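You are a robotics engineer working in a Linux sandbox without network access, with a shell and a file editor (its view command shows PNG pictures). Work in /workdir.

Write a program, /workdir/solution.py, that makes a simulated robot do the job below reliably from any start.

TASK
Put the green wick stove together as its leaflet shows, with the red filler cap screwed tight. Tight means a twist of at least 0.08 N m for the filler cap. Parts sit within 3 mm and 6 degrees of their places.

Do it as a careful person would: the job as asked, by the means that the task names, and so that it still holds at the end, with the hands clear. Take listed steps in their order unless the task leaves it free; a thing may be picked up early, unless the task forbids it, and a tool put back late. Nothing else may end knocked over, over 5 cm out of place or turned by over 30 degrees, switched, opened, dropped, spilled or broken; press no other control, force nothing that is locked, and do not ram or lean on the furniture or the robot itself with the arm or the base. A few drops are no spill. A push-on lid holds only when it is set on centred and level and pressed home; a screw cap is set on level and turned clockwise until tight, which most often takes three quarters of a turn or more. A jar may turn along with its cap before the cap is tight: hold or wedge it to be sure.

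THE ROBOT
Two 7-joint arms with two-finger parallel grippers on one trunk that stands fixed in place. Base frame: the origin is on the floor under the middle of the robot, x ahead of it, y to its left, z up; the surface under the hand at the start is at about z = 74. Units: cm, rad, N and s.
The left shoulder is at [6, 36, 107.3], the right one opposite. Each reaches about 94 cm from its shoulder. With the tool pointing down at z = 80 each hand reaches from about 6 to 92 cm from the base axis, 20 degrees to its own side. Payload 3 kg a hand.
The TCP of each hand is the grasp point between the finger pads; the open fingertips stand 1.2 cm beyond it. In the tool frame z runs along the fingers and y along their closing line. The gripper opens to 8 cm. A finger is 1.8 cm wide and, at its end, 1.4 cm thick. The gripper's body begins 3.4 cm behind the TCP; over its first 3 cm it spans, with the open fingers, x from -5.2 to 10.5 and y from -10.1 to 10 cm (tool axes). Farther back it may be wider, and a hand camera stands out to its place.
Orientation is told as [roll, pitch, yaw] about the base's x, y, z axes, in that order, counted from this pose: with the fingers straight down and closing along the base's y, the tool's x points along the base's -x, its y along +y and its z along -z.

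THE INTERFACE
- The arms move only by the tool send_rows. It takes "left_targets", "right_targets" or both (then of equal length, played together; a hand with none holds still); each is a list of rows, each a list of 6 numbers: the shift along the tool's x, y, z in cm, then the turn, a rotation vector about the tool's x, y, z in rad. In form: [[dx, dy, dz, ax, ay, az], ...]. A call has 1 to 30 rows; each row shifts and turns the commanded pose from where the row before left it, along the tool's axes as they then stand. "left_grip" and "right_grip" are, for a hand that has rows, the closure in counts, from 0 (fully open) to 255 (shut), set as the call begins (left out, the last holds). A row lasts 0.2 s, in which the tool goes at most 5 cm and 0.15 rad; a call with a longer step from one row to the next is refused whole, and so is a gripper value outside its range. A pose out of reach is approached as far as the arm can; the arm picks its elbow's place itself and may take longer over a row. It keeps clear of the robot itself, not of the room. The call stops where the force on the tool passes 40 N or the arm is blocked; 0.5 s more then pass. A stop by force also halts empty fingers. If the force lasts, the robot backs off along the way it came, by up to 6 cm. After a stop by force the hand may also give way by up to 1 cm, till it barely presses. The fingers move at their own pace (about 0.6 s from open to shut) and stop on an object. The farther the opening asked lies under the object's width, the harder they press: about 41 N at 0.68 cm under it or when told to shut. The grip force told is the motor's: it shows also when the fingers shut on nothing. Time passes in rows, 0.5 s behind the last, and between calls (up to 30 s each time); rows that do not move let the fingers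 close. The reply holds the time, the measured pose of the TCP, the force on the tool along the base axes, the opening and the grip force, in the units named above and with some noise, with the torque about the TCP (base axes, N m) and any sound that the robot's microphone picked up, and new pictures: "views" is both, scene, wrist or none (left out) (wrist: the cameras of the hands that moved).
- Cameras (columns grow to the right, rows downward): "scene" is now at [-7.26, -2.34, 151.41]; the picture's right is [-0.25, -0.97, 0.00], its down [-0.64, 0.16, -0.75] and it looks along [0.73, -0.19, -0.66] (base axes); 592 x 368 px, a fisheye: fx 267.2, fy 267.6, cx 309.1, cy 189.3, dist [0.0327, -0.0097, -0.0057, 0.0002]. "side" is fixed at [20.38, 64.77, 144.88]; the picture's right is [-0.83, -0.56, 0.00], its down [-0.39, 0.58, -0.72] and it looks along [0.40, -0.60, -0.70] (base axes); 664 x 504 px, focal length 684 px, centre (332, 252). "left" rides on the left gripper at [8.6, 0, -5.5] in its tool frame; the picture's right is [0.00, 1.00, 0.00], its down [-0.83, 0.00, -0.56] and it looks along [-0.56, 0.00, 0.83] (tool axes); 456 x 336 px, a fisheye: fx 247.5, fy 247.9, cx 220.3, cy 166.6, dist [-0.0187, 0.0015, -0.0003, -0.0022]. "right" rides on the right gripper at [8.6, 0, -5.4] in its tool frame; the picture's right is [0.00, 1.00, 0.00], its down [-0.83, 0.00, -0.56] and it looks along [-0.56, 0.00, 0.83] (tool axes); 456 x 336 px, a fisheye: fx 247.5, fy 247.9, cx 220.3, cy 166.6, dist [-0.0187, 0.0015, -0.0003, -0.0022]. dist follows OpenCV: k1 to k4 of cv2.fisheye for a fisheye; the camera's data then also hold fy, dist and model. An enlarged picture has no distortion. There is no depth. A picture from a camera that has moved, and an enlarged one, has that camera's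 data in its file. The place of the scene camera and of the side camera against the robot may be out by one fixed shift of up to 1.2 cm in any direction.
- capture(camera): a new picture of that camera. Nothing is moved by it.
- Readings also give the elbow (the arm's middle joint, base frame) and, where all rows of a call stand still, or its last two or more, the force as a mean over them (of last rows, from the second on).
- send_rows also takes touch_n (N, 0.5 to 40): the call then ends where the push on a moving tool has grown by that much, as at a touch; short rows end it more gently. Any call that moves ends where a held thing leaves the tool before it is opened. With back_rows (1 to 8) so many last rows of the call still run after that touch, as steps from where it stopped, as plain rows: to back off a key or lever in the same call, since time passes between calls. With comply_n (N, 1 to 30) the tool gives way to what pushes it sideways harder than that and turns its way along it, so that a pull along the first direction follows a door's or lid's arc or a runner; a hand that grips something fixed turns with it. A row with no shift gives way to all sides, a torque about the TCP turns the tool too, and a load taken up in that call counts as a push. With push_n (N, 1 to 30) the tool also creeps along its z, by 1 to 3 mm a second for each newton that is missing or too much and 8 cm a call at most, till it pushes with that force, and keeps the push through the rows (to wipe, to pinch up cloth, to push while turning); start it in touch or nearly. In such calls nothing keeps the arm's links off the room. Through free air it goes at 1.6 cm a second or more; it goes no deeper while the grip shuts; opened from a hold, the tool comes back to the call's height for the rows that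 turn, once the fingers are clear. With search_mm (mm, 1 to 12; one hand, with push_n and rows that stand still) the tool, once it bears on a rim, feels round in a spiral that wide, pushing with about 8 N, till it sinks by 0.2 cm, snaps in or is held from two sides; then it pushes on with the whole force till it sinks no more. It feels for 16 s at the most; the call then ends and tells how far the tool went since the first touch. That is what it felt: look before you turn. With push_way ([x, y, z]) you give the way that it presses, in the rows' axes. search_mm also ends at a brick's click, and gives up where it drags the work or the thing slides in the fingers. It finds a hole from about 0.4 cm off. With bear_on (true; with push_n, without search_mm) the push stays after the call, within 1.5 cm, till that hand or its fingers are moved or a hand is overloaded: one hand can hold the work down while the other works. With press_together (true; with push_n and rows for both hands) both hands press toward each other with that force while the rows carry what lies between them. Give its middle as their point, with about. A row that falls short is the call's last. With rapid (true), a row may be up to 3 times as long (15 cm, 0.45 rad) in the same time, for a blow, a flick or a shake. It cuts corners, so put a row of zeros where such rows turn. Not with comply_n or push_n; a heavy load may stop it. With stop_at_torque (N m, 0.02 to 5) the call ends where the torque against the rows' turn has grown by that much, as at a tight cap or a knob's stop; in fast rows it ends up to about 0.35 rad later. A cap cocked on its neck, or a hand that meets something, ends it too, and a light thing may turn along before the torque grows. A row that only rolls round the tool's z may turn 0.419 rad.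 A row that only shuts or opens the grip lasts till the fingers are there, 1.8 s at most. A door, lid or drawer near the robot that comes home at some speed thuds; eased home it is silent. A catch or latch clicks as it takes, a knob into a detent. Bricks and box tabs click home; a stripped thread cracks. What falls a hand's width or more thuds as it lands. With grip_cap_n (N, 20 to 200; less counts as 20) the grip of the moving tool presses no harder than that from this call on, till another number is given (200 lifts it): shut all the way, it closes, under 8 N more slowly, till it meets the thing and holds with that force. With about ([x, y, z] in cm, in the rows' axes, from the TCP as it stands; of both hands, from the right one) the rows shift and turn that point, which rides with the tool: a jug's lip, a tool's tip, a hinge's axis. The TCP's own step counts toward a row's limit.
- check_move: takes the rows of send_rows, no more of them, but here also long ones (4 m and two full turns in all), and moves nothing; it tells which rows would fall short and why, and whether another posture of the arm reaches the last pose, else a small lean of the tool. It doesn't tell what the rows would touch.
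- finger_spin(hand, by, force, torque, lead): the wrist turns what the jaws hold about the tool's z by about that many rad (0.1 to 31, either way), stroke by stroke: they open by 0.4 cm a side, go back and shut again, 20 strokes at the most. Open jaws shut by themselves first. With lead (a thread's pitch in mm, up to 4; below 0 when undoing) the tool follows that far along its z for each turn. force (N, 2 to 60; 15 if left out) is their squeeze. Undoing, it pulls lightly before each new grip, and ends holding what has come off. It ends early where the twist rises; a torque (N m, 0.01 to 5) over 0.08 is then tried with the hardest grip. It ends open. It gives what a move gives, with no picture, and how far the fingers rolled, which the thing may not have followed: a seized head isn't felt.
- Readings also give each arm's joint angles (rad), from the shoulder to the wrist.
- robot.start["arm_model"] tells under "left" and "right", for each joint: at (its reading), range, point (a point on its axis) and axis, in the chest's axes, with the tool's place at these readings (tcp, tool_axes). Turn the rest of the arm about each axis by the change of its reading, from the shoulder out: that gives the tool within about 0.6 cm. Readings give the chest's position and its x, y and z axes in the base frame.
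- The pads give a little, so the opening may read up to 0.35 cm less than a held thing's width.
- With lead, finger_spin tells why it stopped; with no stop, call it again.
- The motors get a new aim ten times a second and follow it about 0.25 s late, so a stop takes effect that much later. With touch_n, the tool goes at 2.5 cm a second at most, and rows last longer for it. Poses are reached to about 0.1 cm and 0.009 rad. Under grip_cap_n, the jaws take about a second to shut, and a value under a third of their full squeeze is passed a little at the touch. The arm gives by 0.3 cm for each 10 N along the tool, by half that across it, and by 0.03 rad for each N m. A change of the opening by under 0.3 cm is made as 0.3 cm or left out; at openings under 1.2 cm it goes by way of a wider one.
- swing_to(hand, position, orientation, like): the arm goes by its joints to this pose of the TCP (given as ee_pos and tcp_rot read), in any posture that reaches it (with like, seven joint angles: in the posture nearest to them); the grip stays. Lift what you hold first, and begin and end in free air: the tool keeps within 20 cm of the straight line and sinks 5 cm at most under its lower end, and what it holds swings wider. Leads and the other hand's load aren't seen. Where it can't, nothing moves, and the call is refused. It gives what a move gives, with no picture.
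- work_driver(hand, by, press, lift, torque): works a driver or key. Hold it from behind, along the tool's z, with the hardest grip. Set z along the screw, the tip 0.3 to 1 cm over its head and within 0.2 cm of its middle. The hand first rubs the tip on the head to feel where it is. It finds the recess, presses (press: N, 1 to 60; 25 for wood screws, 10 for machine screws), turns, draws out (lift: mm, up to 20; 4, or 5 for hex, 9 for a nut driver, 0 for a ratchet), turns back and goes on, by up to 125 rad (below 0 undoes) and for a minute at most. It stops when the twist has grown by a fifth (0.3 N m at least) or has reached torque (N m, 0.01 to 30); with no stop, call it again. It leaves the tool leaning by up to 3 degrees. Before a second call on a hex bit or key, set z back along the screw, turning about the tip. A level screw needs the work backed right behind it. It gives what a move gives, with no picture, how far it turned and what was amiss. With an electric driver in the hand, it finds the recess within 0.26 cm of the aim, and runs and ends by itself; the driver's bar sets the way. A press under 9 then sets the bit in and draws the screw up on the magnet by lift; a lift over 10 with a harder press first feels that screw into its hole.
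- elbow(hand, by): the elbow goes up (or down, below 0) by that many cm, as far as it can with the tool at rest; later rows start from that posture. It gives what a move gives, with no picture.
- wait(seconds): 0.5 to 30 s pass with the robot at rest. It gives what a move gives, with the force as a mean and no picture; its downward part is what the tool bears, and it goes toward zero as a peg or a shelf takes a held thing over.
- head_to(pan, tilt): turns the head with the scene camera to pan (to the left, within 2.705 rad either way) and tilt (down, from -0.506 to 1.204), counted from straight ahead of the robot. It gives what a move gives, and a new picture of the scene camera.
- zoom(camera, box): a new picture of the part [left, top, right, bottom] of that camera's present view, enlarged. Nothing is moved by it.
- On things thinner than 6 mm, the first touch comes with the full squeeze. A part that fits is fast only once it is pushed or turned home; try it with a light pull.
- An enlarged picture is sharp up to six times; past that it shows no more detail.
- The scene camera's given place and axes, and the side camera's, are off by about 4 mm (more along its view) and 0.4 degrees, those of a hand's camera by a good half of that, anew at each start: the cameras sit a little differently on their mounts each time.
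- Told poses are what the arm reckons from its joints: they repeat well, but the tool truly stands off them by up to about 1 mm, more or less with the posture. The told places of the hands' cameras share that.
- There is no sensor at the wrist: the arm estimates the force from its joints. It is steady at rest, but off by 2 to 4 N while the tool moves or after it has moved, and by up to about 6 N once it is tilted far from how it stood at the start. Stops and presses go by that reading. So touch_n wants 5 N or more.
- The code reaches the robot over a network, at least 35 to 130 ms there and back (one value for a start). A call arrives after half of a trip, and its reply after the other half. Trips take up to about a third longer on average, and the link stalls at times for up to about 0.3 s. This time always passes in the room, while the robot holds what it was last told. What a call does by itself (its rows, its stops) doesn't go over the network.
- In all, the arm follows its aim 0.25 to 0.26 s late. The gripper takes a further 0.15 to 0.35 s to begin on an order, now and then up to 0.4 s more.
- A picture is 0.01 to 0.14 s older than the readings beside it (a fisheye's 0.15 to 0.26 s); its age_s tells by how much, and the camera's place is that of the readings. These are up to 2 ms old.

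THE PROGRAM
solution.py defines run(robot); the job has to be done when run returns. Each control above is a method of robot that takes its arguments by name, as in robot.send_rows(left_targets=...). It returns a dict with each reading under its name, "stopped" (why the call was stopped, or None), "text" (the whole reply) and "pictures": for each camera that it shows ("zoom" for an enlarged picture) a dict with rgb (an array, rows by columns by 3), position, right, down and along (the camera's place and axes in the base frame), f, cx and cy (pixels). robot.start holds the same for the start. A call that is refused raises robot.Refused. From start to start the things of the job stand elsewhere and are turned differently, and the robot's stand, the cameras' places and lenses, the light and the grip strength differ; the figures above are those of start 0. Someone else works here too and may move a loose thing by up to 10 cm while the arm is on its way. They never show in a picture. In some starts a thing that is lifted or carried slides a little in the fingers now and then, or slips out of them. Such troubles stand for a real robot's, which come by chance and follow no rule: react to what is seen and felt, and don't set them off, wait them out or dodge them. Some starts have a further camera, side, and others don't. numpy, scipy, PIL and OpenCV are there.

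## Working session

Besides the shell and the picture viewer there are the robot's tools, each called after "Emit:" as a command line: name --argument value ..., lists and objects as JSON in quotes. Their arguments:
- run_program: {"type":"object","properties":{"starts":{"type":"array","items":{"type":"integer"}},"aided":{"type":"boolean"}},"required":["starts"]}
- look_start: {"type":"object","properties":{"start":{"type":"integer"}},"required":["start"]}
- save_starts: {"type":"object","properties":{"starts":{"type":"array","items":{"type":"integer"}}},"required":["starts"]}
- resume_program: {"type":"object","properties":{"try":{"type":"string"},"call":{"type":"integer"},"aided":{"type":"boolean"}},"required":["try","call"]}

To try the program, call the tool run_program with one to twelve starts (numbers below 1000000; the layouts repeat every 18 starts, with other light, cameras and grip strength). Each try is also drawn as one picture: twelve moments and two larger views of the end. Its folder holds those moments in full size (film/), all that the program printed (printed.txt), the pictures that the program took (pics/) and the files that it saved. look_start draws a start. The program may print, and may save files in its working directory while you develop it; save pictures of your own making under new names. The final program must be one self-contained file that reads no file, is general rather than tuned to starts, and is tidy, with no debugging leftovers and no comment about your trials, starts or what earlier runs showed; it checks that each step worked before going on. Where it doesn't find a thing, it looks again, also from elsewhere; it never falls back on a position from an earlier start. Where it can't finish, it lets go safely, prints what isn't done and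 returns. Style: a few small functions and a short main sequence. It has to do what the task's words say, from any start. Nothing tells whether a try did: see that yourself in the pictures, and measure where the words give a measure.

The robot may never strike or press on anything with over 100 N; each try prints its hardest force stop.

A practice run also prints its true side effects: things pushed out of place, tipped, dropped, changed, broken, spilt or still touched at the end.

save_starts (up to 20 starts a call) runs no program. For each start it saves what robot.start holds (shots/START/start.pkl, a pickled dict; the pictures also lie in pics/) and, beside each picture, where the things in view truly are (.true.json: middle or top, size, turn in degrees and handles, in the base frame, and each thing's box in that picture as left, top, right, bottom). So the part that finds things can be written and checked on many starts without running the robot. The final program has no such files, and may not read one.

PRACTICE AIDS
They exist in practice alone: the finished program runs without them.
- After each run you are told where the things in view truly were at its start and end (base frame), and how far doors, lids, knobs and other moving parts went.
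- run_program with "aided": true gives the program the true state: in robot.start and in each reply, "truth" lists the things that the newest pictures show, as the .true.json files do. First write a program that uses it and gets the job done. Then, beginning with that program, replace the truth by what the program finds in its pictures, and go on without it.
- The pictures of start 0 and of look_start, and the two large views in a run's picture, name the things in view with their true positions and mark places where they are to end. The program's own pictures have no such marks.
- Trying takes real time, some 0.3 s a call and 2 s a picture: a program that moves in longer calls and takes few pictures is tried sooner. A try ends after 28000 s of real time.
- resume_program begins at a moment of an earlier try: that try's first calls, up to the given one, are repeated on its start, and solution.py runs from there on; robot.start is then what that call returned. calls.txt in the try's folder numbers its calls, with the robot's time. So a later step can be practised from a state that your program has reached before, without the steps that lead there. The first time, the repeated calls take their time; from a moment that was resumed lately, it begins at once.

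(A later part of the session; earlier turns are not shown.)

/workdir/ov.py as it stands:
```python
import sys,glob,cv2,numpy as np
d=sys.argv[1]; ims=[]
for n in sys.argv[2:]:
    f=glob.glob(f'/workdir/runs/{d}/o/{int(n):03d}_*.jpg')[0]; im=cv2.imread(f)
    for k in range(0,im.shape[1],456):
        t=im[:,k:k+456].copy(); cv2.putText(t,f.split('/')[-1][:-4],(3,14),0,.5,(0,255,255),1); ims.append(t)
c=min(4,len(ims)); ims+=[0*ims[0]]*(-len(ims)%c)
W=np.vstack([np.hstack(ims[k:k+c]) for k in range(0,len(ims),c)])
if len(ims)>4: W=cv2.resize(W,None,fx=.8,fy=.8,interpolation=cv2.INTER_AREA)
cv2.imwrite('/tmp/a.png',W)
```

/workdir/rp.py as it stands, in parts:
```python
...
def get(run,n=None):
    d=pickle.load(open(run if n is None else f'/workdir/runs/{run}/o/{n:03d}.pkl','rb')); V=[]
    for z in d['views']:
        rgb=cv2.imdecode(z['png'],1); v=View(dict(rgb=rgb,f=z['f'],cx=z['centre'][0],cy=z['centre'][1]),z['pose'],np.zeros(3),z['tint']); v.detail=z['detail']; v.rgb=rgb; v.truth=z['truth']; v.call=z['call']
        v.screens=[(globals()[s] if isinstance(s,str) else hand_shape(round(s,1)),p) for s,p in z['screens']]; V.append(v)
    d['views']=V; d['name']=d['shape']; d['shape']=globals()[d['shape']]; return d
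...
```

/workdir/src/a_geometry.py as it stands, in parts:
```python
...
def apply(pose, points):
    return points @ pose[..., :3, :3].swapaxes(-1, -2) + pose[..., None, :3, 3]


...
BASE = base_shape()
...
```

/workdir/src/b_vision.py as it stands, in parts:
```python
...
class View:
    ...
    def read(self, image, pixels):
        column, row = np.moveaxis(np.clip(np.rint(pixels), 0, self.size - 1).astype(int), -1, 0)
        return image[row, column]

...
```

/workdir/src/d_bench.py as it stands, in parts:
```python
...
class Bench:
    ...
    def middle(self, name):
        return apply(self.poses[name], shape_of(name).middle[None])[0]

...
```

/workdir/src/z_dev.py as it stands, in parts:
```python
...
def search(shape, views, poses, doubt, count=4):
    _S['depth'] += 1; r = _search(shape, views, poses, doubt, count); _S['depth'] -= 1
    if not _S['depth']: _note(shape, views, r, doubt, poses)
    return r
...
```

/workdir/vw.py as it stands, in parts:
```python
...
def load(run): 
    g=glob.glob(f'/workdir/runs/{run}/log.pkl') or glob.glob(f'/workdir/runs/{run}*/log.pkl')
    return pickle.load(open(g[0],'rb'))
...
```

```bash
cd /workdir; for s in 14 16 9; do echo == $s; grep -n "passed its limit\|blocked" runs/020_start$s/log.txt | grep -v TROUBLE | cut -c1-190; done; echo; awk '/test drop/{f=1} f' runs/020_start14/log.txt | grep -v "track_base\|recover" | cut -c1-185 | head -70
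```

```text
== 14
185:[495 756s]    stop send_rows stopped in row 1 (right hand): the force on the tool passed its limit at 87 N (the readings are from after the [[1.4, 0.2, -0.2]]
195:[518 792s]    stop send_rows stopped in row 1 (right hand): the force on the tool passed its limit at 51 N (the readings are from after the [[-0.5, -1.4, 3.3]]
205:[541 828s]    stop send_rows stopped in row 1 (right hand): the force on the tool passed its limit at 47 N (the readings are from after the [[-0.1, 0.3, 1.7]]
215:[564 861s]    stop send_rows stopped in row 1 (right hand): the force on the tool passed its limit at 57 N (the readings are from after the [[-0.8, -0.3, 3.7]]
225:[586 895s]    stop send_rows stopped in row 1 (right hand): the force on the tool passed its limit at 67 N (the readings are from after the [[2.2, -0.2, 0.2]]
235:[609 932s]    stop send_rows stopped in row 1 (right hand): the force on the tool passed its limit at 60 N (the readings are from after the [[0.3, -0.8, -0.5]]
245:[632 968s]    stop send_rows stopped in row 1 (right hand): the force on the tool passed its limit at 52 N (the readings are from after the [[-1.9, 0.4, 5.4]]
618:[1771 2534s]    stop send_rows stopped in row 6 (right hand): the force on the tool passed its limit at 52 N (the readings are from after the [[-1.7, -4.2, 6.1]]
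== 16
199:[544 837s]    stop send_rows stopped in row 1 (right hand): the force on the tool passed its limit at 40 N (the readings are from after the [[-0.1, 0.2, 1.3]]
209:[566 874s]    stop send_rows stopped in row 1 (right hand): the force on the tool passed its limit at 44 N (the readings are from after the [[-0.4, -1.0, 1.6]]
219:[587 910s]    stop send_rows stopped in row 1 (right hand): the force on the tool passed its limit at 47 N (the readings are from after the [[-0.3, -0.8, 2.3]]
256:[677 1062s]    stop send_rows stopped in row 1 (right hand): the force on the tool passed its limit at 40 N (the readings are from after the [[-1.1, -1.2, 0.8]]
266:[700 1102s]    stop send_rows stopped in row 1 (right hand): the force on the tool passed its limit at 40 N (the readings are from after the [[-0.5, -0.4, 2.8]]
== 9
168:[456 727s]    stop send_rows stopped in row 1 (right hand): the force on the tool passed its limit at 40 N (the readings are from after the [[-0.7, -0.1, 0.3]]

[390 585s]    test drop
[390 585s] TROUBLE the right hand did not get there: the held thing left the tool (test)
[399 596s]   #79 inspect stove leg 0.14 [ 37.19 -35.37  82.69] tilt 2.9 err [-0.21  6.23  0.19] true tilt 0
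[399 596s]   #80 inspect stove leg 0.35 [ 31.6  -37.42  82.4 ] tilt 8.2 err [-5.8   4.18 -0.1 ] true tilt 0
[399 596s]   #81 inspect stove leg 0.29 [ 37.89 -35.61  78.14] tilt 98.0 err [ 0.49  5.99 -4.36] true tilt 0
[402 600s]   #82 spot stove leg 0.54 [ 45.39 -35.99  77.1 ] tilt 73.8 err [-0.11 -0.09  0.2 ] true tilt 103
[410 609s]   #83 inspect stove leg 0.47 [ 45.4  -35.82  76.89] tilt 72.9 err [-0.1   0.08 -0.01] true tilt 103
[410 609s]   #84 inspect stove leg 0.54 [ 44.26 -35.74  77.15] tilt 77.4 err [-1.24  0.16  0.25] true tilt 103
[410 609s]   #85 inspect stove leg 0.49 [ 44.49 -35.74  77.09] tilt 102.7 err [-1.01  0.16  0.19] true tilt 103
[410 609s] is_seated second leg False [  6.25 -31.97   0.64]
[411 609s] plan second leg right spot grip [ 0.8 -0.   7. ] 90.0 pick [ 45.02 -35.74  77.8 ] lean 13 heading 0 wound -0.8 place [ 48.45 -31.64  76.3 ] lean 0 heading 180 wound 2.3
[416 622s]   #86 confirm stove leg 0.60 [ 44.23 -35.77  77.11] tilt 77.7 err [-1.27  0.13  0.21] true tilt 103
[420 627s]   #87 confirm stove leg 0.64 [ 44.29 -35.8   77.04] tilt 78.2 err [-1.21  0.1   0.14] true tilt 103
[424 631s]   #88 examine stove leg 0.56 [ 44.37 -35.68  81.34] tilt 79.2 err [-1.13  0.12 -0.06] true tilt 103
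[424 631s] examine foot in tool [-7.23  0.03  0.79] axis [1.   0.   0.03] opening 1.08
[429 642s]   #89 examine stove leg 0.53 [ 48.88 -31.57  78.41] tilt 90.5 err [ 0.98  0.13 -0.29] true tilt 92
[429 642s] examine foot in tool [-7.38 -0.11  0.74] axis [1.   0.01 0.04] opening 1.08
[431 646s]    stop send_rows stopped in row 12 (right hand): TOUCH [[0.2, 0.1, 2.5]]
[434 650s] let_go
[442 660s]   #90 inspect stove leg 0.46 [ 48.48 -31.59  74.91] tilt 87.8 err [ 0.38  0.21 -0.59] true tilt 90
[442 660s]   #91 inspect stove leg 0.23 [ 48.31 -31.79  74.99] tilt 123.5 err [ 0.21  0.01 -0.51] true tilt 90
[442 660s]   #92 inspect stove leg 0.49 [ 48.23 -31.75  75.51] tilt 86.4 err [0.13 0.05 0.01] true tilt 90
[450 670s]   #93 inspect stove leg 0.47 [ 48.08 -31.73  75.62] tilt 86.9 err [-0.02  0.07  0.12] true tilt 90
[450 670s]   #94 inspect stove leg 0.56 [ 47.93 -31.69  75.34] tilt 91.6 err [-0.17  0.11 -0.16] true tilt 90
[450 670s]   #95 inspect stove leg 0.59 [ 47.9  -31.71  75.29] tilt 91.9 err [-0.2   0.09 -0.21] true tilt 90
[450 670s] is_seated second leg False [ 10.07 -27.81   1.12]
[451 670s] plan second leg right spot grip [ 1.5 -0.   7. ] 90.0 pick [ 48.45 -31.7   77.23] lean 2 heading 181 wound 2.3 place [ 48.42 -34.63  77.  ] lean 0 heading 0 wound -0.8
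[457 692s]   #96 confirm stove leg 0.48 [ 48.02 -31.7   75.78] tilt 92.1 err [-0.08  0.1   0.28] true tilt 90
[457 692s] TROUBLE the second leg is no longer where it was
[468 706s]   #97 inspect stove leg 0.61 [ 48.03 -31.67  75.57] tilt 90.8 err [-0.07  0.13  0.07] true tilt 90
[468 706s]   #98 inspect stove leg 0.36 [ 48.11 -31.61  74.88] tilt 92.4 err [ 0.01  0.19 -0.62] true tilt 90
[468 706s]   #99 inspect stove leg 0.45 [ 47.54 -31.54  75.02] tilt 88.2 err [-0.56  0.26 -0.48] true tilt 90
[468 706s] is_seated second leg False [ 10.21 -27.88   0.84]
[469 706s] plan second leg right spot grip [1.5 0.  7. ] 90.0 pick [ 48.61 -31.67  77.09] lean 1 heading 180 wound 2.3 place [ 48.44 -33.14  77.  ] lean 0 heading -0 wound -0.9
[474 723s]   #100 confirm stove leg 0.48 [ 47.97 -31.74  75.61] tilt 90.2 err [-0.13  0.06  0.11] true tilt 90
[474 723s] TROUBLE the second leg is no longer where it was
[484 736s]   #101 inspect stove leg 0.63 [ 48.03 -31.66  75.45] tilt 89.8 err [-0.07  0.14 -0.05] true tilt 90
[484 736s]   #102 inspect stove leg 0.36 [ 49.7  -31.61  75.37] tilt 96.6 err [ 1.6   0.19 -0.13] true tilt 90
[484 736s]   #103 inspect stove leg 0.44 [ 48.77 -31.67  75.44] tilt 81.9 err [ 0.67  0.13 -0.06] true tilt 90
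[484 736s] is_seated second leg False [ 10.21 -27.83   0.64]
[485 736s] plan second leg right spot grip [1.5 0.  7. ] 90.0 pick [ 48.63 -31.65  77.02] lean 0 heading 0 wound -0.9 place [ 48.47 -30.15  77.  ] lean 0 heading 180 wound 2.2
[490 750s]   #104 confirm stove leg 0.65 [ 48.01 -31.68  75.42] tilt 89.7 err [-0.09  0.12 -0.08] true tilt 90
[494 754s]   #105 confirm stove leg 0.69 [ 48.   -31.68  75.45] tilt 89.8 err [-0.1   0.12 -0.05] true tilt 90
[495 756s]    stop send_rows stopped in row 1 (right hand): the force on the tool passed its limit at 87 N (the readings are from after the [[1.4, 0.2, -0.2]]
[496 757s] TROUBLE the second leg is not in the fingers as it should be
[507 770s]   #106 inspect stove leg 0.62 [ 48.07 -31.56  75.5 ] tilt 89.9 err [-0.03  0.14 -0.  ] true tilt 90
[507 770s]   #107 inspect stove leg 0.60 [ 48.07 -31.56  75.49] tilt 89.8 err [-0.03  0.14 -0.01] true tilt 90
[507 770s]   #108 inspect stove leg 0.45 [ 48.11 -31.79  75.47] tilt 87.8 err [ 0.01 -0.09 -0.03] true tilt 90
[507 770s] is_seated second leg False [ 10.24 -27.71   0.64]
[508 770s] plan second leg right spot grip [ 1.5 -0.   7. ] 90.0 pick [ 48.67 -31.56  77.01] lean 0 heading 1 wound -0.9 place [ 48.47 -30.15  77.  ] lean 0 heading 180 wound 2.2
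[513 786s]   #109 confirm stove leg 0.69 [ 48.04 -31.6   75.42] tilt 89.9 err [-0.06  0.1  -0.08] true tilt 90
[517 790s]   #110 confirm stove leg 0.74 [ 48.03 -31.6   75.51] tilt 89.9 err [-0.07  0.1   0.01] true tilt 90
[518 792s]    stop send_rows stopped in row 1 (right hand): the force on the tool passed its limit at 51 N (the readings are from after the [[-0.5, -1.4, 3.3]]
[519 793s] TROUBLE the second leg is not in the fingers as it should be
[530 806s]   #111 inspect stove leg 0.63 [ 48.04 -31.52  75.48] tilt 89.6 err [-0.06  0.08 -0.02] true tilt 90
[530 806s]   #112 inspect stove leg 0.62 [ 48.04 -31.52  75.48] tilt 89.6 err [-0.06  0.08 -0.02] true tilt 90
[530 806s]   #113 inspect stove leg 0.44 [ 47.94 -31.39  75.19] tilt 81.6 err [-0.16  0.21 -0.31] true tilt 90
[530 806s] is_seated second leg False [ 10.22 -27.63   0.64]
[531 806s] plan second leg right spot grip [1.5 0.  7. ] 90.0 pick [ 48.66 -31.51  77.04] lean 0 heading 1 wound -0.9 place [ 48.47 -30.15  77.  ] lean 0 heading 180 wound 2.2
[536 822s]   #114 confirm stove leg 0.66 [ 48.03 -31.52  75.42] tilt 89.8 err [-0.07  0.08 -0.08] true tilt 90
[540 826s]   #115 confirm stove leg 0.71 [ 48.07 -31.53  75.47] tilt 89.9 err [-0.03  0.07 -0.03] true tilt 90
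[541 828s]    stop send_rows stopped in row 1 (right hand): the force on the tool passed its limit at 47 N (the readings are from after the [[-0.1, 0.3, 1.7]]
[542 829s] TROUBLE the second leg is not in the fingers as it should be
[553 842s]   #116 inspect stove leg 0.63 [ 48.07 -31.13  75.5 ] tilt 89.5 err [-0.03  0.17  0.  ] true tilt 90
[553 842s]   #117 inspect stove leg 0.47 [ 48.35 -31.19  75.7 ] tilt 80.7 err [0.25 0.11 0.2 ] true tilt 90
[553 842s]   #118 inspect stove leg 0.51 [ 48.11 -31.21  75.06] tilt 91.6 err [ 0.01  0.09 -0.44] true tilt 90
[553 842s] is_seated second leg False [ 10.25 -27.21   0.64]
[554 842s] plan second leg right spot grip [1.5 0.  7. ] 90.0 pick [ 48.68 -31.11  77.05] lean 0 heading 1 wound -0.9 place [ 48.47 -30.15  77.  ] lean 0 heading 180 wound 2.2
[559 856s]   #119 confirm stove leg 0.68 [ 48.08 -31.15  75.38] tilt 90.1 err [-0.02  0.15 -0.12] true tilt 90
[563 860s]   #120 confirm stove leg 0.72 [ 48.05 -31.18  75.44] tilt 90.0 err [-0.05  0.12 -0.06] true tilt 90
```

```bash
cd /workdir; sed -n 608,620p runs/020_start14/log.txt | cut -c1-200; echo; grep -A14 "test drop" runs/020_start14/log.txt | tail -15 | cut -c1-150; echo == 16; awk '/test drop/{f=1} f' runs/020_start16/log.txt | grep "plan\|TROUBLE\|examine s\|confirm" | cut -c1-185 | head -24; echo == 9; awk '/plan pan support/{f=1} f' runs/020_start9/log.txt | grep -v "foot in" | cut -c1-170 | head -50
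```

```text
[1742 2478s]   #442 inspect stove leg 0.34 [23.58 -0.43 75.2 ] tilt 87.4 err [-17.92  -3.53 -12.3 ] true tilt 2
[1746 2485s]   #443 spot stove leg 0.55 [70.28 -1.38 76.07] tilt 71.6 err [ 16.68   2.72 -11.43] true tilt 0
[1755 2497s]   #444 inspect stove leg 0.31 [70.89 -3.02 75.69] tilt 67.4 err [ 17.29   1.08 -11.81] true tilt 0
[1755 2497s]   #445 inspect stove leg 0.36 [72.36 -3.34 71.88] tilt 49.5 err [ 18.76   0.76 -15.62] true tilt 0
[1755 2497s]   #446 inspect stove leg 0.45 [70.86 -4.03 75.75] tilt 56.9 err [ 17.26   0.07 -11.75] true tilt 0
[1766 2516s]   #447 inspect stove leg 0.22 [71.   -3.83 75.85] tilt 59.2 err [ 17.4    0.27 -11.65] true tilt 0
[1766 2516s]   #448 inspect stove leg 0.36 [71.7  -2.8  75.07] tilt 94.2 err [ 18.1    1.3  -12.43] true tilt 0
[1766 2516s]   #449 inspect stove leg 0.70 [71.79 -1.81 75.59] tilt 86.3 err [ 18.19   2.29 -11.91] true tilt 0
[1766 2516s] is_seated third leg False [27.42 -4.35  0.3 ]
[1767 2516s] plan third leg right spot grip [ 1.06  0.   -0.06] 135.0 pick [72.83 -9.45 76.15] lean 49 heading -82 wound -2.6 place [36.06 16.24 76.56] lean 45 heading 180 wound 1.3
[1771 2534s]    stop send_rows stopped in row 6 (right hand): the force on the tool passed its limit at 52 N (the readings are from after the [[-1.7, -4.2, 6.1]]
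[1771 2534s] TROUBLE the right hand did not get there: stopped in row 6 (right hand): the force on the tool passed its limit at 52 N (the readings are from after the stop); the commanded pose is now t
[1774 2538s] recover

[745 1132s]    test drop
[745 1132s] TROUBLE the right hand did not get there: the held thing left the tool (test)
[748 1136s] recover
[756 1144s]   #158 inspect stove leg 0.19 [ 38.95 -40.68  81.58] tilt 5.9 err [ 1.45 -6.58  3.28] true tilt 90
[756 1144s]   #159 inspect stove leg 0.47 [ 36.37 -37.73  84.66] tilt 27.6 err [-1.13 -3.63  6.36] true tilt 90
[756 1144s]   #160 inspect stove leg 0.27 [ 36.47 -39.5   77.76] tilt 93.0 err [-1.03 -5.4  -0.54] true tilt 90
[764 1156s]   #161 inspect stove leg 0.32 [ 36.06 -37.9   84.94] tilt 28.1 err [-1.44 -3.8   6.64] true tilt 90
[764 1156s]   #162 inspect stove leg 0.39 [ 36.88 -35.44  82.98] tilt 50.7 err [-0.62 -1.34  4.68] true tilt 90
[764 1156s]   #163 inspect stove leg 0.33 [ 37.99 -38.8   78.47] tilt 71.4 err [ 0.49 -4.7   0.17] true tilt 90
[768 1161s]   #164 spot stove leg 0.44 [ 37.7  -34.15  77.59] tilt 87.6 err [ 0.2  -0.05 -0.71] true tilt 90
[771 1163s]   #165 spot stove leg 0.26 [ 37.4  -34.15  76.96] tilt 83.2 err [-0.1  -0.05 -1.34] true tilt 90
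[781 1170s]   #166 spot stove leaflet 0.66 [79.89 11.56 87.24] tilt 0.1
[781 1170s]   #167 spot stove leg 0.01 [ 37.1 -42.4  82.6] tilt 0.9 err [-0.4 -8.3  4.3] true tilt 90
[781 1170s]   #168 spot pan support 0.75 [49.87 32.48 76.27] tilt 0.3 err [0.05 0.03 0.17] true tilt 0
[781 1170s] survey
== 16
[398 603s] TROUBLE the right hand did not get there: the held thing left the tool (test)
[421 629s] plan second leg right spot grip [1.5 0.  7. ] 90.0 pick [ 50.89 -25.84  78.48] lean 13 heading 8 wound -0.9 place [ 53.82 -24.57  77.  ] lean 0 heading -0 wound -1.0
[426 644s]   #86 confirm stove leg 0.65 [ 51.17 -25.78  76.81] tilt 102.1 err [ 0.07 -0.08 -0.09] true tilt 103
[430 648s]   #87 confirm stove leg 0.71 [ 51.17 -25.76  76.88] tilt 102.4 err [ 0.07 -0.06 -0.02] true tilt 103
[432 652s] TROUBLE the second leg is not in the fingers as it should be
[443 664s] plan second leg right spot grip [1.5 0.  7. ] 90.0 pick [ 50.9  -25.91  78.39] lean 12 heading 8 wound -0.9 place [ 53.82 -24.57  77.  ] lean 0 heading -0 wound -1.0
[448 681s]   #91 confirm stove leg 0.65 [ 51.19 -25.85  76.83] tilt 102.1 err [-0.01 -0.15 -0.07] true tilt 103
[452 686s]   #92 confirm stove leg 0.76 [ 51.31 -25.83  76.5 ] tilt 99.9 err [ 0.11 -0.13 -0.4 ] true tilt 103
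[454 688s] TROUBLE the right hand did not get there: stopped in row 5 (right hand): the held thing left the tool; the commanded pose is now the measured one
[466 701s] plan second leg right spot grip [1.5 0.  7. ] 90.0 pick [ 50.88 -25.81  78.4 ] lean 12 heading 7 wound -0.9 place [ 53.82 -24.57  77.  ] lean 0 heading -0 wound -1.0
[471 719s]   #96 confirm stove leg 0.67 [ 51.22 -25.78  76.75] tilt 101.7 err [ 0.12 -0.08 -0.15] true tilt 103
[475 724s]   #97 confirm stove leg 0.75 [ 51.26 -25.74  76.61] tilt 100.5 err [ 0.16 -0.04 -0.29] true tilt 103
[477 726s] TROUBLE the second leg is not in the fingers as it should be
[489 739s] plan second leg right spot grip [1.5 0.  7. ] 90.0 pick [ 50.97 -25.86  78.49] lean 13 heading 7 wound -0.9 place [ 53.82 -24.57  77.  ] lean 0 heading -0 wound -1.0
[494 756s]   #101 confirm stove leg 0.66 [ 51.23 -25.82  76.78] tilt 101.8 err [ 0.13 -0.12 -0.12] true tilt 103
[498 762s]   #102 confirm stove leg 0.75 [ 51.28 -25.77  76.61] tilt 100.4 err [ 0.18 -0.07 -0.29] true tilt 103
[500 764s] TROUBLE the second leg is not in the fingers as it should be
[512 777s] plan second leg right spot grip [1.5 0.  7. ] 90.0 pick [ 50.94 -25.92  78.41] lean 12 heading 7 wound -0.9 place [ 53.82 -24.57  77.  ] lean 0 heading -0 wound -1.0
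[517 794s]   #106 confirm stove leg 0.59 [ 51.26 -25.85  76.62] tilt 101.1 err [ 0.06 -0.05 -0.28] true tilt 103
[521 799s]   #107 confirm stove leg 0.70 [ 51.2  -25.88  76.79] tilt 102.0 err [-0.   -0.08 -0.11] true tilt 103
[523 802s] TROUBLE the second leg is not in the fingers as it should be
[534 814s] plan second leg right spot grip [1.5 0.  7. ] 90.0 pick [ 50.93 -26.06  78.48] lean 12 heading 7 wound -0.9 place [ 53.82 -24.57  77.  ] lean 0 heading -0 wound -1.0
[539 831s]   #111 confirm stove leg 0.64 [ 51.19 -26.01  76.81] tilt 102.1 err [-0.01 -0.11 -0.09] true tilt 103
[543 836s]   #112 confirm stove leg 0.72 [ 51.27 -26.    76.67] tilt 101.1 err [ 0.07 -0.1  -0.23] true tilt 103
== 9
[636 990s] plan pan support left final grip [2.4  4.16 2.15] 0.0 pick [49.97 36.78 77.13] lean 0 heading -67 wound -0.4 place [50.07 -0.51 96.04] lean 0 heading -122 woun
[641 996s]   #132 confirm pan support 0.80 [51.9  32.35 76.14] tilt 0.0 err [0.   0.05 0.04] true tilt 0
[645 1001s]   #133 confirm pan support 0.80 [51.92 32.33 76.12] tilt 0.1 err [0.02 0.04 0.02] true tilt 0
[649 1006s]   #134 examine pan support 0.79 [51.87 32.35 80.64] tilt 0.3 err [-0.02 -0.05  0.04] true tilt 0
[654 1015s]   #135 examine pan support 0.77 [47.59 -4.61 99.2 ] tilt 0.3 err [-0.03 -0.01 -0.  ] true tilt 0
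[664 1028s]    stop send_rows stopped in row 5 (left hand): TOUCH [[-1.4, -0.5, -4.5]]
[666 1029s]   #136 examine pan support 0.77 [47.54 -4.63 95.13] tilt 0.1 err [ 0.02 -0.03  0.03] true tilt 0
[669 1035s] let_go
[669 1035s] is_seated pan support True [ 0.02 -0.03 19.02]
[679 1046s]   #137 track_base stove base 0.53 [47.89 -4.73 79.32] tilt 0.2 err [ 0.19 -0.23  0.02] true tilt 0
[679 1046s]   #138 inspect pan support 0.70 [47.41 -4.45 95.14] tilt 0.3 err [-0.01  0.04  0.04] true tilt 0
[679 1046s]   #139 inspect pan support 0.49 [47.37 -4.48 94.37] tilt 8.1 err [-0.06 -0.   -0.85] true tilt 0
[679 1046s] is_seated pan support False [-0.53  0.23 19.03]
[680 1046s] plan pan support left final grip [ 2.4  -4.16  2.15] 0.0 pick [49.67 -8.68 96.12] lean 0 heading -62 wound 0.5 place [50.17 -8.96 96.06] lean 0 heading -62 wo
[685 1055s]   #140 confirm pan support 0.71 [47.4  -4.5  95.14] tilt 0.4 err [-0.02 -0.    0.03] true tilt 0
[689 1060s]   #141 confirm pan support 0.68 [47.38 -4.48 95.12] tilt 0.4 err [-0.04  0.01  0.02] true tilt 0
[693 1065s]   #142 examine pan support 0.70 [47.44 -4.47 99.57] tilt 0.4 err [-0.08  0.02 -0.04] true tilt 0
[698 1070s]   #143 examine pan support 0.70 [47.99 -4.75 99.19] tilt 0.2 err [-0.02 -0.05 -0.01] true tilt 0
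[708 1083s]    stop send_rows stopped in row 3 (left hand): TOUCH [[-0.5, 0.4, -0.1]]
[710 1084s]   #144 examine pan support 0.67 [47.88 -4.74 96.06] tilt 3.9 err [-0.03 -0.04  0.09] true tilt 4
[713 1088s]   #145 examine pan support 0.70 [47.87 -4.77 97.36] tilt 0.9 err [-0.04  0.02  0.06] true tilt 1
[723 1101s]    stop send_rows stopped in row 3 (left hand): TOUCH [[-1.0, 0.7, 0.0]]
[725 1102s]   #146 examine pan support 0.68 [47.85 -4.73 96.08] tilt 3.9 err [-0.07 -0.03  0.01] true tilt 4
[728 1105s]   #147 examine pan support 0.70 [47.85 -4.74 97.37] tilt 1.1 err [-0.07 -0.05  0.08] true tilt 1
[732 1111s]    stop send_rows stopped in row 4 (left hand): TOUCH [[-1.0, 0.9, -1.2]]
[733 1112s]    stop send_rows stopped in row 4 (left hand): TOUCH [[-1.6, 0.8, -0.8]]
[735 1114s]   #148 examine pan support 0.69 [48.05 -4.81 96.37] tilt 0.7 err [-0.07 -0.01  0.06] true tilt 1
[738 1117s]   #149 examine pan support 0.71 [48.04 -4.8  97.57] tilt 2.3 err [-0.08 -0.    0.05] true tilt 2
[742 1123s]    stop send_rows stopped in row 3 (left hand): TOUCH [[-0.6, 1.0, -2.1]]
[743 1124s]    stop send_rows stopped in row 4 (left hand): TOUCH [[-0.9, 2.5, -1.4]]
[745 1126s]   #150 examine pan support 0.67 [48.11 -4.76 96.37] tilt 0.7 err [-0.01  0.03  0.06] true tilt 1
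[746 1128s] TROUBLE the pan support does not go into its seat
[750 1138s]    stop send_rows stopped in row 17 (left hand): TOUCH [[0.2, -0.1, -3.2]]
[753 1143s] let_go
[756 1146s] recover
[756 1146s] is_seated pan support False [-0.69 27.45  0.38]
[769 1164s]   #151 track_base stove base 0.77 [47.39 -4.66 79.31] tilt 0.2 err [-0.31 -0.16  0.01] true tilt 0
[769 1164s]   #152 inspect stove leg 0.68 [55.53 -4.75 87.64] tilt 0.3 err [-0.17 -0.05  0.14] true tilt 0
[769 1164s]   #153 inspect stove leg 0.63 [55.57 -4.59 87.58] tilt 1.5 err [-0.13  0.11  0.08] true tilt 0
[769 1164s]   #154 inspect stove leg 0.28 [57.77 -2.03 76.79] tilt 77.2 err [  2.07   2.67 -10.71] true tilt 0
[782 1186s]   #155 track_base stove base 0.70 [47.72 -4.5  79.31] tilt 0.2 err [ 0.02 -0.    0.01] true tilt 0
[782 1186s]   #156 inspect stove leg 0.85 [43.66  2.54 87.51] tilt 2.0 err [-0.04  0.04  0.01] true tilt 2
[795 1206s]   #157 track_base stove base 0.70 [47.44 -4.45 79.31] tilt 0.2 err [-0.26  0.05  0.01] true tilt 0
[795 1206s]   #158 inspect stove leg 0.71 [ 43.14 -11.34  87.92] tilt 0.8 err [-0.16 -0.04  0.42] true tilt 2
[795 1206s]   #159 inspect stove leg 0.83 [ 43.1  -11.37  87.6 ] tilt 1.8 err [-0.2  -0.07  0.1 ] true tilt 2
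[795 1206s]   #160 inspect stove leg 0.06 [ 43.11 -10.98  74.73] tilt 117.4 err [ -0.19   0.32 -12.77] true tilt 2
[806 1228s]   #161 inspect pan support 0.76 [48.32 22.68 76.14] tilt 0.3 err [-0.   -0.03  0.04] true tilt 0
[806 1228s] is_seated pan support False [-0.24 27.15  0.08]
[807 1228s] plan pan support left final grip [ 2.4  -4.16  2.15] 0.0 pick [50.56 18.44 77.12] lean 0 heading -62 wound 0.1 place [49.7  -8.67 96.06] lean 0 heading -62 wo
[811 1233s]   #162 confirm pan support 0.77 [48.31 22.64 76.15] tilt 0.3 err [-0.01 -0.06  0.04] true tilt 0
```

```bash
cd /workdir; grep -h -A5 "plan .* leg .*] 45.0" runs/019_start3/log.txt runs/020_start{9,12,14,15}/log.txt | grep -v "^--" | cut -c1-175 | grep -v confirm | head -24; cat > t22.py <<'E'
# support offset from the base axis at the end of finished runs (truth)
import glob,pickle,numpy as np
for run in sorted(glob.glob('runs/0[12]*_start*')):
    try: L=open(run+'/log.txt').read()
    except: continue
    if "'pan support']" not in L.split('END')[-1]: continue
    T={}
    for f in sorted(glob.glob(run+'/o/*.pkl'))[-3:]:
        for v in pickle.load(open(f,'rb'))['views']:
            for t in v['truth'] or []: T[t['name']]=t
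    s,b=T['pan support'],T['stove base']; a=np.radians(s['yaw']+90)
    off=np.array(s['centre'][:2])-.9*np.array([np.cos(a),np.sin(a)])-b['centre'][:2]
    seen=[l for l in L.split('\n') if 'is_seated pan support' in l][-1].split('True')[-1]
    print(run,off.round(2),np.hypot(*off).round(2),seen,[l.split()[6] for l in L.split('\n') if 'track_base' in l][-1])
E
python t22.py
```

```text
[533 822s] plan third leg right final grip [ 1.07 -0.   13.07] 45.0 pick [ 65.66 -29.39  76.58] lean 45 heading 60 wound 0.1 place [56.04 -8.59 92.97] lean 45 heading 72 wound
[546 842s]   #114 examine stove leg 0.75 [ 62.87 -34.01  79.94] tilt 90.2 err [-0.03  0.09 -0.06] true tilt 90
[546 842s] examine foot in tool [8.49 0.   9.91] axis [-0.71  0.   -0.7 ] opening 1.1
[551 852s]   #115 examine stove leg 0.81 [56.53 -7.37 92.88] tilt 0.7 err [0.03 0.23 0.18] true tilt 1
[499 789s] plan second leg right final grip [ 1.07 -0.   13.07] 45.0 pick [ 56.87 -33.81  76.58] lean 46 heading 0 wound -0.8 place [42.62  2.79 93.  ] lean 45 heading -17 wou
[512 810s]   #111 examine stove leg 0.70 [ 51.46 -33.82  79.92] tilt 90.5 err [-0.04  0.08 -0.08] true tilt 90
[512 810s] examine foot in tool [ 8.36  0.06 10.09] axis [-0.7  -0.   -0.71] opening 1.12
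[517 820s]   #112 examine stove leg 0.75 [44.24  2.29 92.89] tilt 7.7 err [-0.06 -0.01 -0.01] true tilt 7
[677 1032s] plan second leg right final grip [ 1.07  0.   13.07] 45.0 pick [ 54.52 -34.44  76.58] lean 46 heading 0 wound -0.8 place [40.46  3.45 92.98] lean 45 heading -15 wo
[690 1051s]   #148 examine stove leg 0.67 [ 48.91 -34.47  79.9 ] tilt 89.6 err [-0.09  0.03  0.  ] true tilt 90
[690 1051s] examine foot in tool [ 8.39  0.06 10.23] axis [-0.7  -0.   -0.71] opening 1.04
[695 1062s]   #149 examine stove leg 0.83 [41.73  3.04 92.99] tilt 1.8 err [ 0.03  0.04 -0.01] true tilt 2
runs/017_start0 [-0.06  0.01] 0.06  [-0.04  0.05 19.09] 0.77
runs/017_start1 [ 0.1  -0.02] 0.1  [-0.06 -0.09 19.07] 0.51
runs/017_start11 [-0.1  -0.05] 0.11  [-0.15  0.04 19.05] 0.69
runs/017_start13 [-0.2  0. ] 0.2  [-0.14  0.04 19.02] 0.71
runs/018_start10 [-0.05  0.02] 0.05  [ 0.01  0.06 19.07] 0.33
runs/018_start5 [0.02 0.01] 0.02  [-0.1   0.05 19.08] 0.76
runs/018_start6 [-0.05  0.02] 0.05  [-0.02  0.02 19.08] 0.62
runs/018_start7 [-0.2   0.03] 0.2  [-0.12 -0.02 19.05] 0.61
runs/018_start8 [-0.1   0.08] 0.13  [-0.06  0.05 19.06] 0.67
runs/019_start3 [-0.21 -0.05] 0.21  [-0.15 -0.01 19.07] 0.52
runs/019_start4 [-0.3  -0.12] 0.32  [-0.28 -0.06 19.13] 0.56
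runs/020_start12 [-0.06  0.01] 0.06  [-0.07 -0.09 19.08] 0.57
runs/020_start15 [-0.19 -0.  ] 0.19  [-0.19  0.03 19.05] 0.75
runs/020_start9 [-0.28  0.01] 0.28  [-0.27 -0.08 19.06] 0.52
```

```bash
cd /workdir; cat > t23.py <<'E'
import glob,re,numpy as np,collections
np.set_printoptions(precision=2,suppress=True,linewidth=200)
R=collections.defaultdict(list)
for run in sorted(glob.glob('runs/0[12]*_start*')):
    if run[5:8]<'018': continue
    L=open(run+'/log.txt').read().split('\n')
    fits=[(l,re.search(r'#(\d+) (\w+) ([a-z ]+) (-?[\d.]+) \[.*err \[([^\]]*)\]',l)) for l in L]
    fits=[m for l,m in fits if m]
    for k,m in enumerate(fits):
        if m[2]!='track_base': continue
        e=np.array(m[5].split(),float)[:2]
        if fits[k-1][2]=='examine': o=fits[k-1]; key='hand '+o[3]
        elif k+1<len(fits): o=fits[k+1]; key='insp '+o[3]
        e2=np.array(o[5].split(),float)[:2]
        if np.hypot(*e2)<1: R[key].append((float(m[4]),np.hypot(*e),np.hypot(*(e-e2)),run[5:],m[1]))
for k in sorted(R):
    a=np.array([r[:3] for r in R[k]]); print(f'{k:22}',len(a),'merit',np.percentile(a[:,0],[0,50]),'abs',np.percentile(a[:,1],[50,90,100]),'rel',np.percentile(a[:,2],[50,90,100]))
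for r in R['insp pan support']: print(np.array(r[:3]),r[3:])
E
python t23.py; python ov.py 020_start9 137 151 157 136
```

```text
hand burner ring       32 merit [0.73 0.84] abs [0.1  0.15 0.24] rel [0.07 0.16 0.25]
hand filler cap        32 merit [0.8  0.84] abs [0.07 0.13 0.19] rel [0.09 0.19 0.24]
hand heat shield       50 merit [0.73 0.83] abs [0.11 0.18 0.23] rel [0.14 0.22 0.38]
hand inner chimney     32 merit [0.77 0.84] abs [0.09 0.18 0.2 ] rel [0.09 0.17 0.29]
hand outer chimney     48 merit [0.76 0.83] abs [0.11 0.18 0.21] rel [0.09 0.15 0.19]
hand pan support       14 merit [0.45 0.59] abs [0.16 0.3  0.35] rel [0.16 0.28 0.36]
hand stove leg         77 merit [0.59 0.77] abs [0.11 0.2  0.29] rel [0.09 0.2  0.36]
insp pan support       3 merit [0.33 0.45] abs [0.19 0.22 0.22] rel [0.08 0.17 0.19]
insp stove leg         5 merit [0.66 0.7 ] abs [0.11 0.22 0.26] rel [0.08 0.12 0.13]
[0.33 0.22 0.19] ('018_start10', '121')
[0.45 0.14 0.08] ('018_start6', '116')
[0.52 0.19 0.08] ('019_start3', '129')
```

View /tmp/a.png

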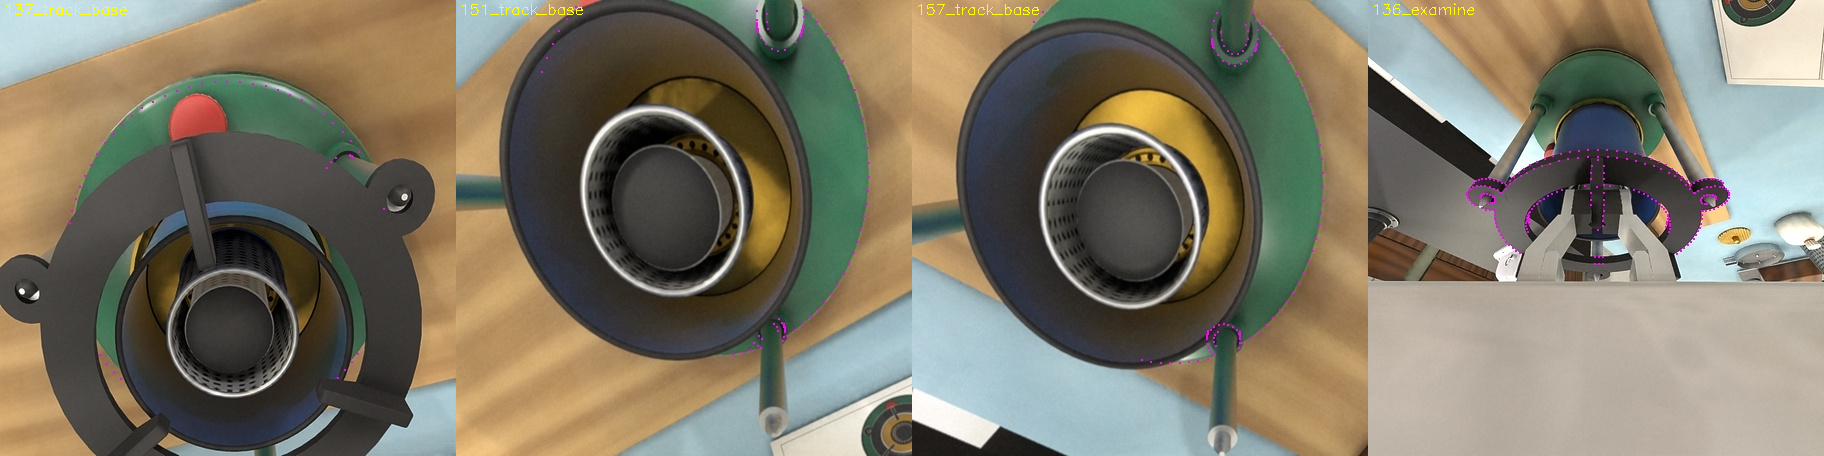

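```bash
cd /workdir; cat > t22.py <<'E'
# true offsets from their places of the mounted parts at the end of runs (mm)
import glob,pickle,sys,numpy as np
np.set_printoptions(precision=1,suppress=True,linewidth=200)
for run in sorted(r for p in sys.argv[1:] for r in glob.glob(f'runs/{p}*_start*')):
    try: L=open(run+'/log.txt').read()
    except: continue
    T={}; legs={}
    for f in sorted(glob.glob(run+'/o/*.pkl')):
        for v in pickle.load(open(f,'rb'))['views']:
            for t in v['truth'] or []:
                T[t['name']]=t
                if t['name']=='stove leg' and t['centre'][2]>87 and 'stove base' in T:
                    d=np.subtract(t['centre'],T['stove base']['centre']); a=np.degrees(np.arctan2(d[1],d[0]))-T['stove base']['yaw']-90
                    legs[round(a/120)%3]=t
    b=T['stove base']; out=[]; y=np.radians(b['yaw']+90); Rm=np.array([[np.cos(y),np.sin(y)],[-np.sin(y),np.cos(y)]])
    for n in ('filler cap','burner ring','inner chimney','outer chimney','heat shield','pan support'):
        s=T.get(n)
        if not s or s['centre'][2]<80.5: out.append(n[:3]+'   -'); continue
        off=np.array(s['centre'][:2])-b['centre'][:2]
        if n=='pan support': a=np.radians(s['yaw']+90); off-=.9*np.array([np.cos(a),np.sin(a)])
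        off=Rm@off+((7.4,0) if n=='filler cap' else 0)
        out.append(f'{n[:3]} {10*np.hypot(*off):.1f}'+(f' {10*off}' if n[0] in 'hp' else ''))
    out.append('legs '+' '.join(f"{10*np.hypot(*(Rm@np.subtract(t['centre'],b['centre'])[:2]-8*np.array([np.cos(k*2.0944),np.sin(k*2.0944)]))):.1f}" for k,t in sorted(legs.items())))
    print(run[5:],' | '.join(out))
E
python t22.py 017 018 019 020
```

```text
017_start0 fil 0.3 | bur 1.4 | inn 1.0 | out 0.0 | hea 1.4 [1. 1.] | pan 0.6 [-0.6  0.1] | legs 0.6 0.2 0.9
017_start1 fil 0.7 | bur 0.0 | inn 0.0 | out 0.0 | hea 1.0 [0. 1.] | pan 1.0 [ 1.  -0.2] | legs 0.6 1.0 0.2
017_start10 fil   - | bur   - | inn   - | out   - | hea   - | pan   - | legs 
017_start11 fil 1.0 | bur 0.0 | inn 1.4 | out 0.0 | hea 1.0 [0. 1.] | pan 1.1 [-1.  -0.4] | legs 0.2 1.8 0.7
017_start13 fil 1.3 | bur 0.0 | inn 1.4 | out 1.0 | hea 0.0 [0. 0.] | pan 2.0 [-2. -0.] | legs 0.4 2.4 0.9
017_start16 fil 0.4 | bur 1.0 | inn 2.2 | out 1.0 | hea 3.2 [ 0.9 -3. ] | pan   - | legs 0.2 23.3
017_start4 fil 0.6 | bur 1.0 | inn 2.0 | out 1.0 | hea 2.2 [-0.9  2. ] | pan   - | legs 1.1 2.0 4.0
017_start5 fil   - | bur   - | inn   - | out   - | hea   - | pan   - | legs 
017_start6 fil 0.3 | bur 1.0 | inn 0.0 | out 193.6 | hea   - | pan   - | legs 
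017_start7 fil 0.7 | bur 1.0 | inn   - | out   - | hea   - | pan   - | legs 
017_start8 fil 1.3 | bur 1.0 | inn   - | out   - | hea   - | pan   - | legs 
017_start9 fil 0.0 | bur 0.0 | inn 1.4 | out 233.5 | hea   - | pan   - | legs 
018_start10 fil 1.0 | bur 0.0 | inn 1.4 | out 1.0 | hea 1.0 [0. 1.] | pan 0.5 [-0.5  0.2] | legs 1.4 1.2 1.0
018_start4 fil 0.4 | bur 0.0 | inn 1.0 | out 0.0 | hea 1.0 [0. 1.] | pan   - | legs 0.8 1.6
018_start5 fil 0.6 | bur 1.0 | inn 0.0 | out 1.0 | hea 0.0 [0. 0.] | pan 0.2 [0.2 0.1] | legs 1.2 0.8 0.4
018_start6 fil 0.3 | bur 1.0 | inn 1.4 | out 1.0 | hea 1.0 [1. 0.] | pan 0.5 [-0.5  0.2] | legs 0.4 1.2 0.5
018_start7 fil 0.6 | bur 1.0 | inn 0.0 | out 1.4 | hea 2.2 [-1.1  2. ] | pan 2.0 [-2.   0.2] | legs 1.2 1.5 0.6
018_start8 fil 0.0 | bur 1.0 | inn 0.0 | out 0.0 | hea 1.0 [0. 1.] | pan 1.3 [-1.   0.8] | legs 1.4 2.1 1.0
019_start12 fil 0.4 | bur 1.0 | inn 0.0 | out 0.0 | hea 1.4 [-1.  1.] | pan   - | legs 
019_start2 fil 0.0 | bur 1.0 | inn 1.4 | out 1.0 | hea 0.0 [0. 0.] | pan   - | legs 1.4 1.0 203.6
019_start3 fil 0.9 | bur 1.0 | inn 1.4 | out 1.0 | hea 0.0 [0. 0.] | pan 2.1 [-2.1 -0.6] | legs 0.9 2.7 1.7
019_start4 fil 0.7 | bur 0.0 | inn 1.0 | out 1.0 | hea 1.0 [-1.  0.] | pan 3.2 [-3.  -1.1] | legs 1.1 1.9 1.6
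020_start12 fil 0.3 | bur 1.0 | inn 1.0 | out 1.0 | hea 1.4 [-1.  1.] | pan 0.6 [-0.6  0.1] | legs 1.2 1.2 1.8
020_start14 fil 0.7 | bur 1.4 | inn 1.0 | out 2.2 | hea 2.2 [1. 2.] | pan   - | legs 0.4 2.4
020_start15 fil 0.2 | bur 1.0 | inn 0.0 | out 1.0 | hea 0.0 [0. 0.] | pan 1.9 [-1.9 -0.1] | legs 1.2 1.8 1.4
020_start16 fil 0.4 | bur 0.0 | inn 0.0 | out 1.4 | hea 1.4 [-1.  1.] | pan   - | legs 0.2
020_start17 fil 0.7 | bur 1.4 | inn 0.0 | out 1.0 | hea 1.0 [-0.  1.] | pan   - | legs 0.4
020_start9 fil 0.6 | bur 0.0 | inn 1.4 | out 0.0 | hea 1.4 [1. 1.] | pan 2.8 [-2.8 -0. ] | legs 1.2 2.5 1.6
```

```bash
cd /workdir; cat > t24.py <<'E'
from rp import *
import re
for run in sorted(r for p in sys.argv[1:] for r in glob.glob(f'runs/{p}*_start*')):
    L=open(run+'/log.txt').read()
    for nm,key in (('pan support','SUPPORT'),('heat shield','SHIELD')):
      if f"'{nm}'" not in L.split('END')[-1]: continue
      ns=[int(x) for x in re.findall(r'#(\d+) examine '+nm,L)][-3:]; after=[int(x) for x in re.findall(r'#(\d+) inspect '+nm,L) if int(x)>ns[-1]][:1]
      out=[]
      for n in ns[-1:]+after:
        d=get(run[5:],n); T={t['name']:t for t in d['views'][-1]['truth']}; s=T[nm]; b=T.get('stove base')
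        off=np.array(s['centre'][:2])
        if key=='SUPPORT': a=np.radians(s['yaw']+90); off=off-.9*np.array([np.cos(a),np.sin(a)])
        bb=[p for sh,p in d['views'][-1]['screens' if 0 else 0] ] if 0 else [p for sh,p in d['views'][-1].screens if sh is BASE][0]
        out.append(f"true off {10*(off-b['centre'][:2])} base err {10*(bb[:2,3]-b['centre'][:2])} part err {10*(apply(d['pose'],d['shape'].middle[None])[0][:2]-off)}")
      np.set_printoptions(precision=1); print(run[5:],key[:3],' | '.join(out))
E
python t24.py 017 018 019 020 2>&1 | sort -k2,2 -s | sed 's/  */ /g' | cut -c1-190
```

```text
 ~~~~~~~~~~~~~~^^^^^^^^^
 File "/workdir/t24.py", line 10, in <module>
TypeError: 'View' object is not subscriptable
Traceback (most recent call last):
```

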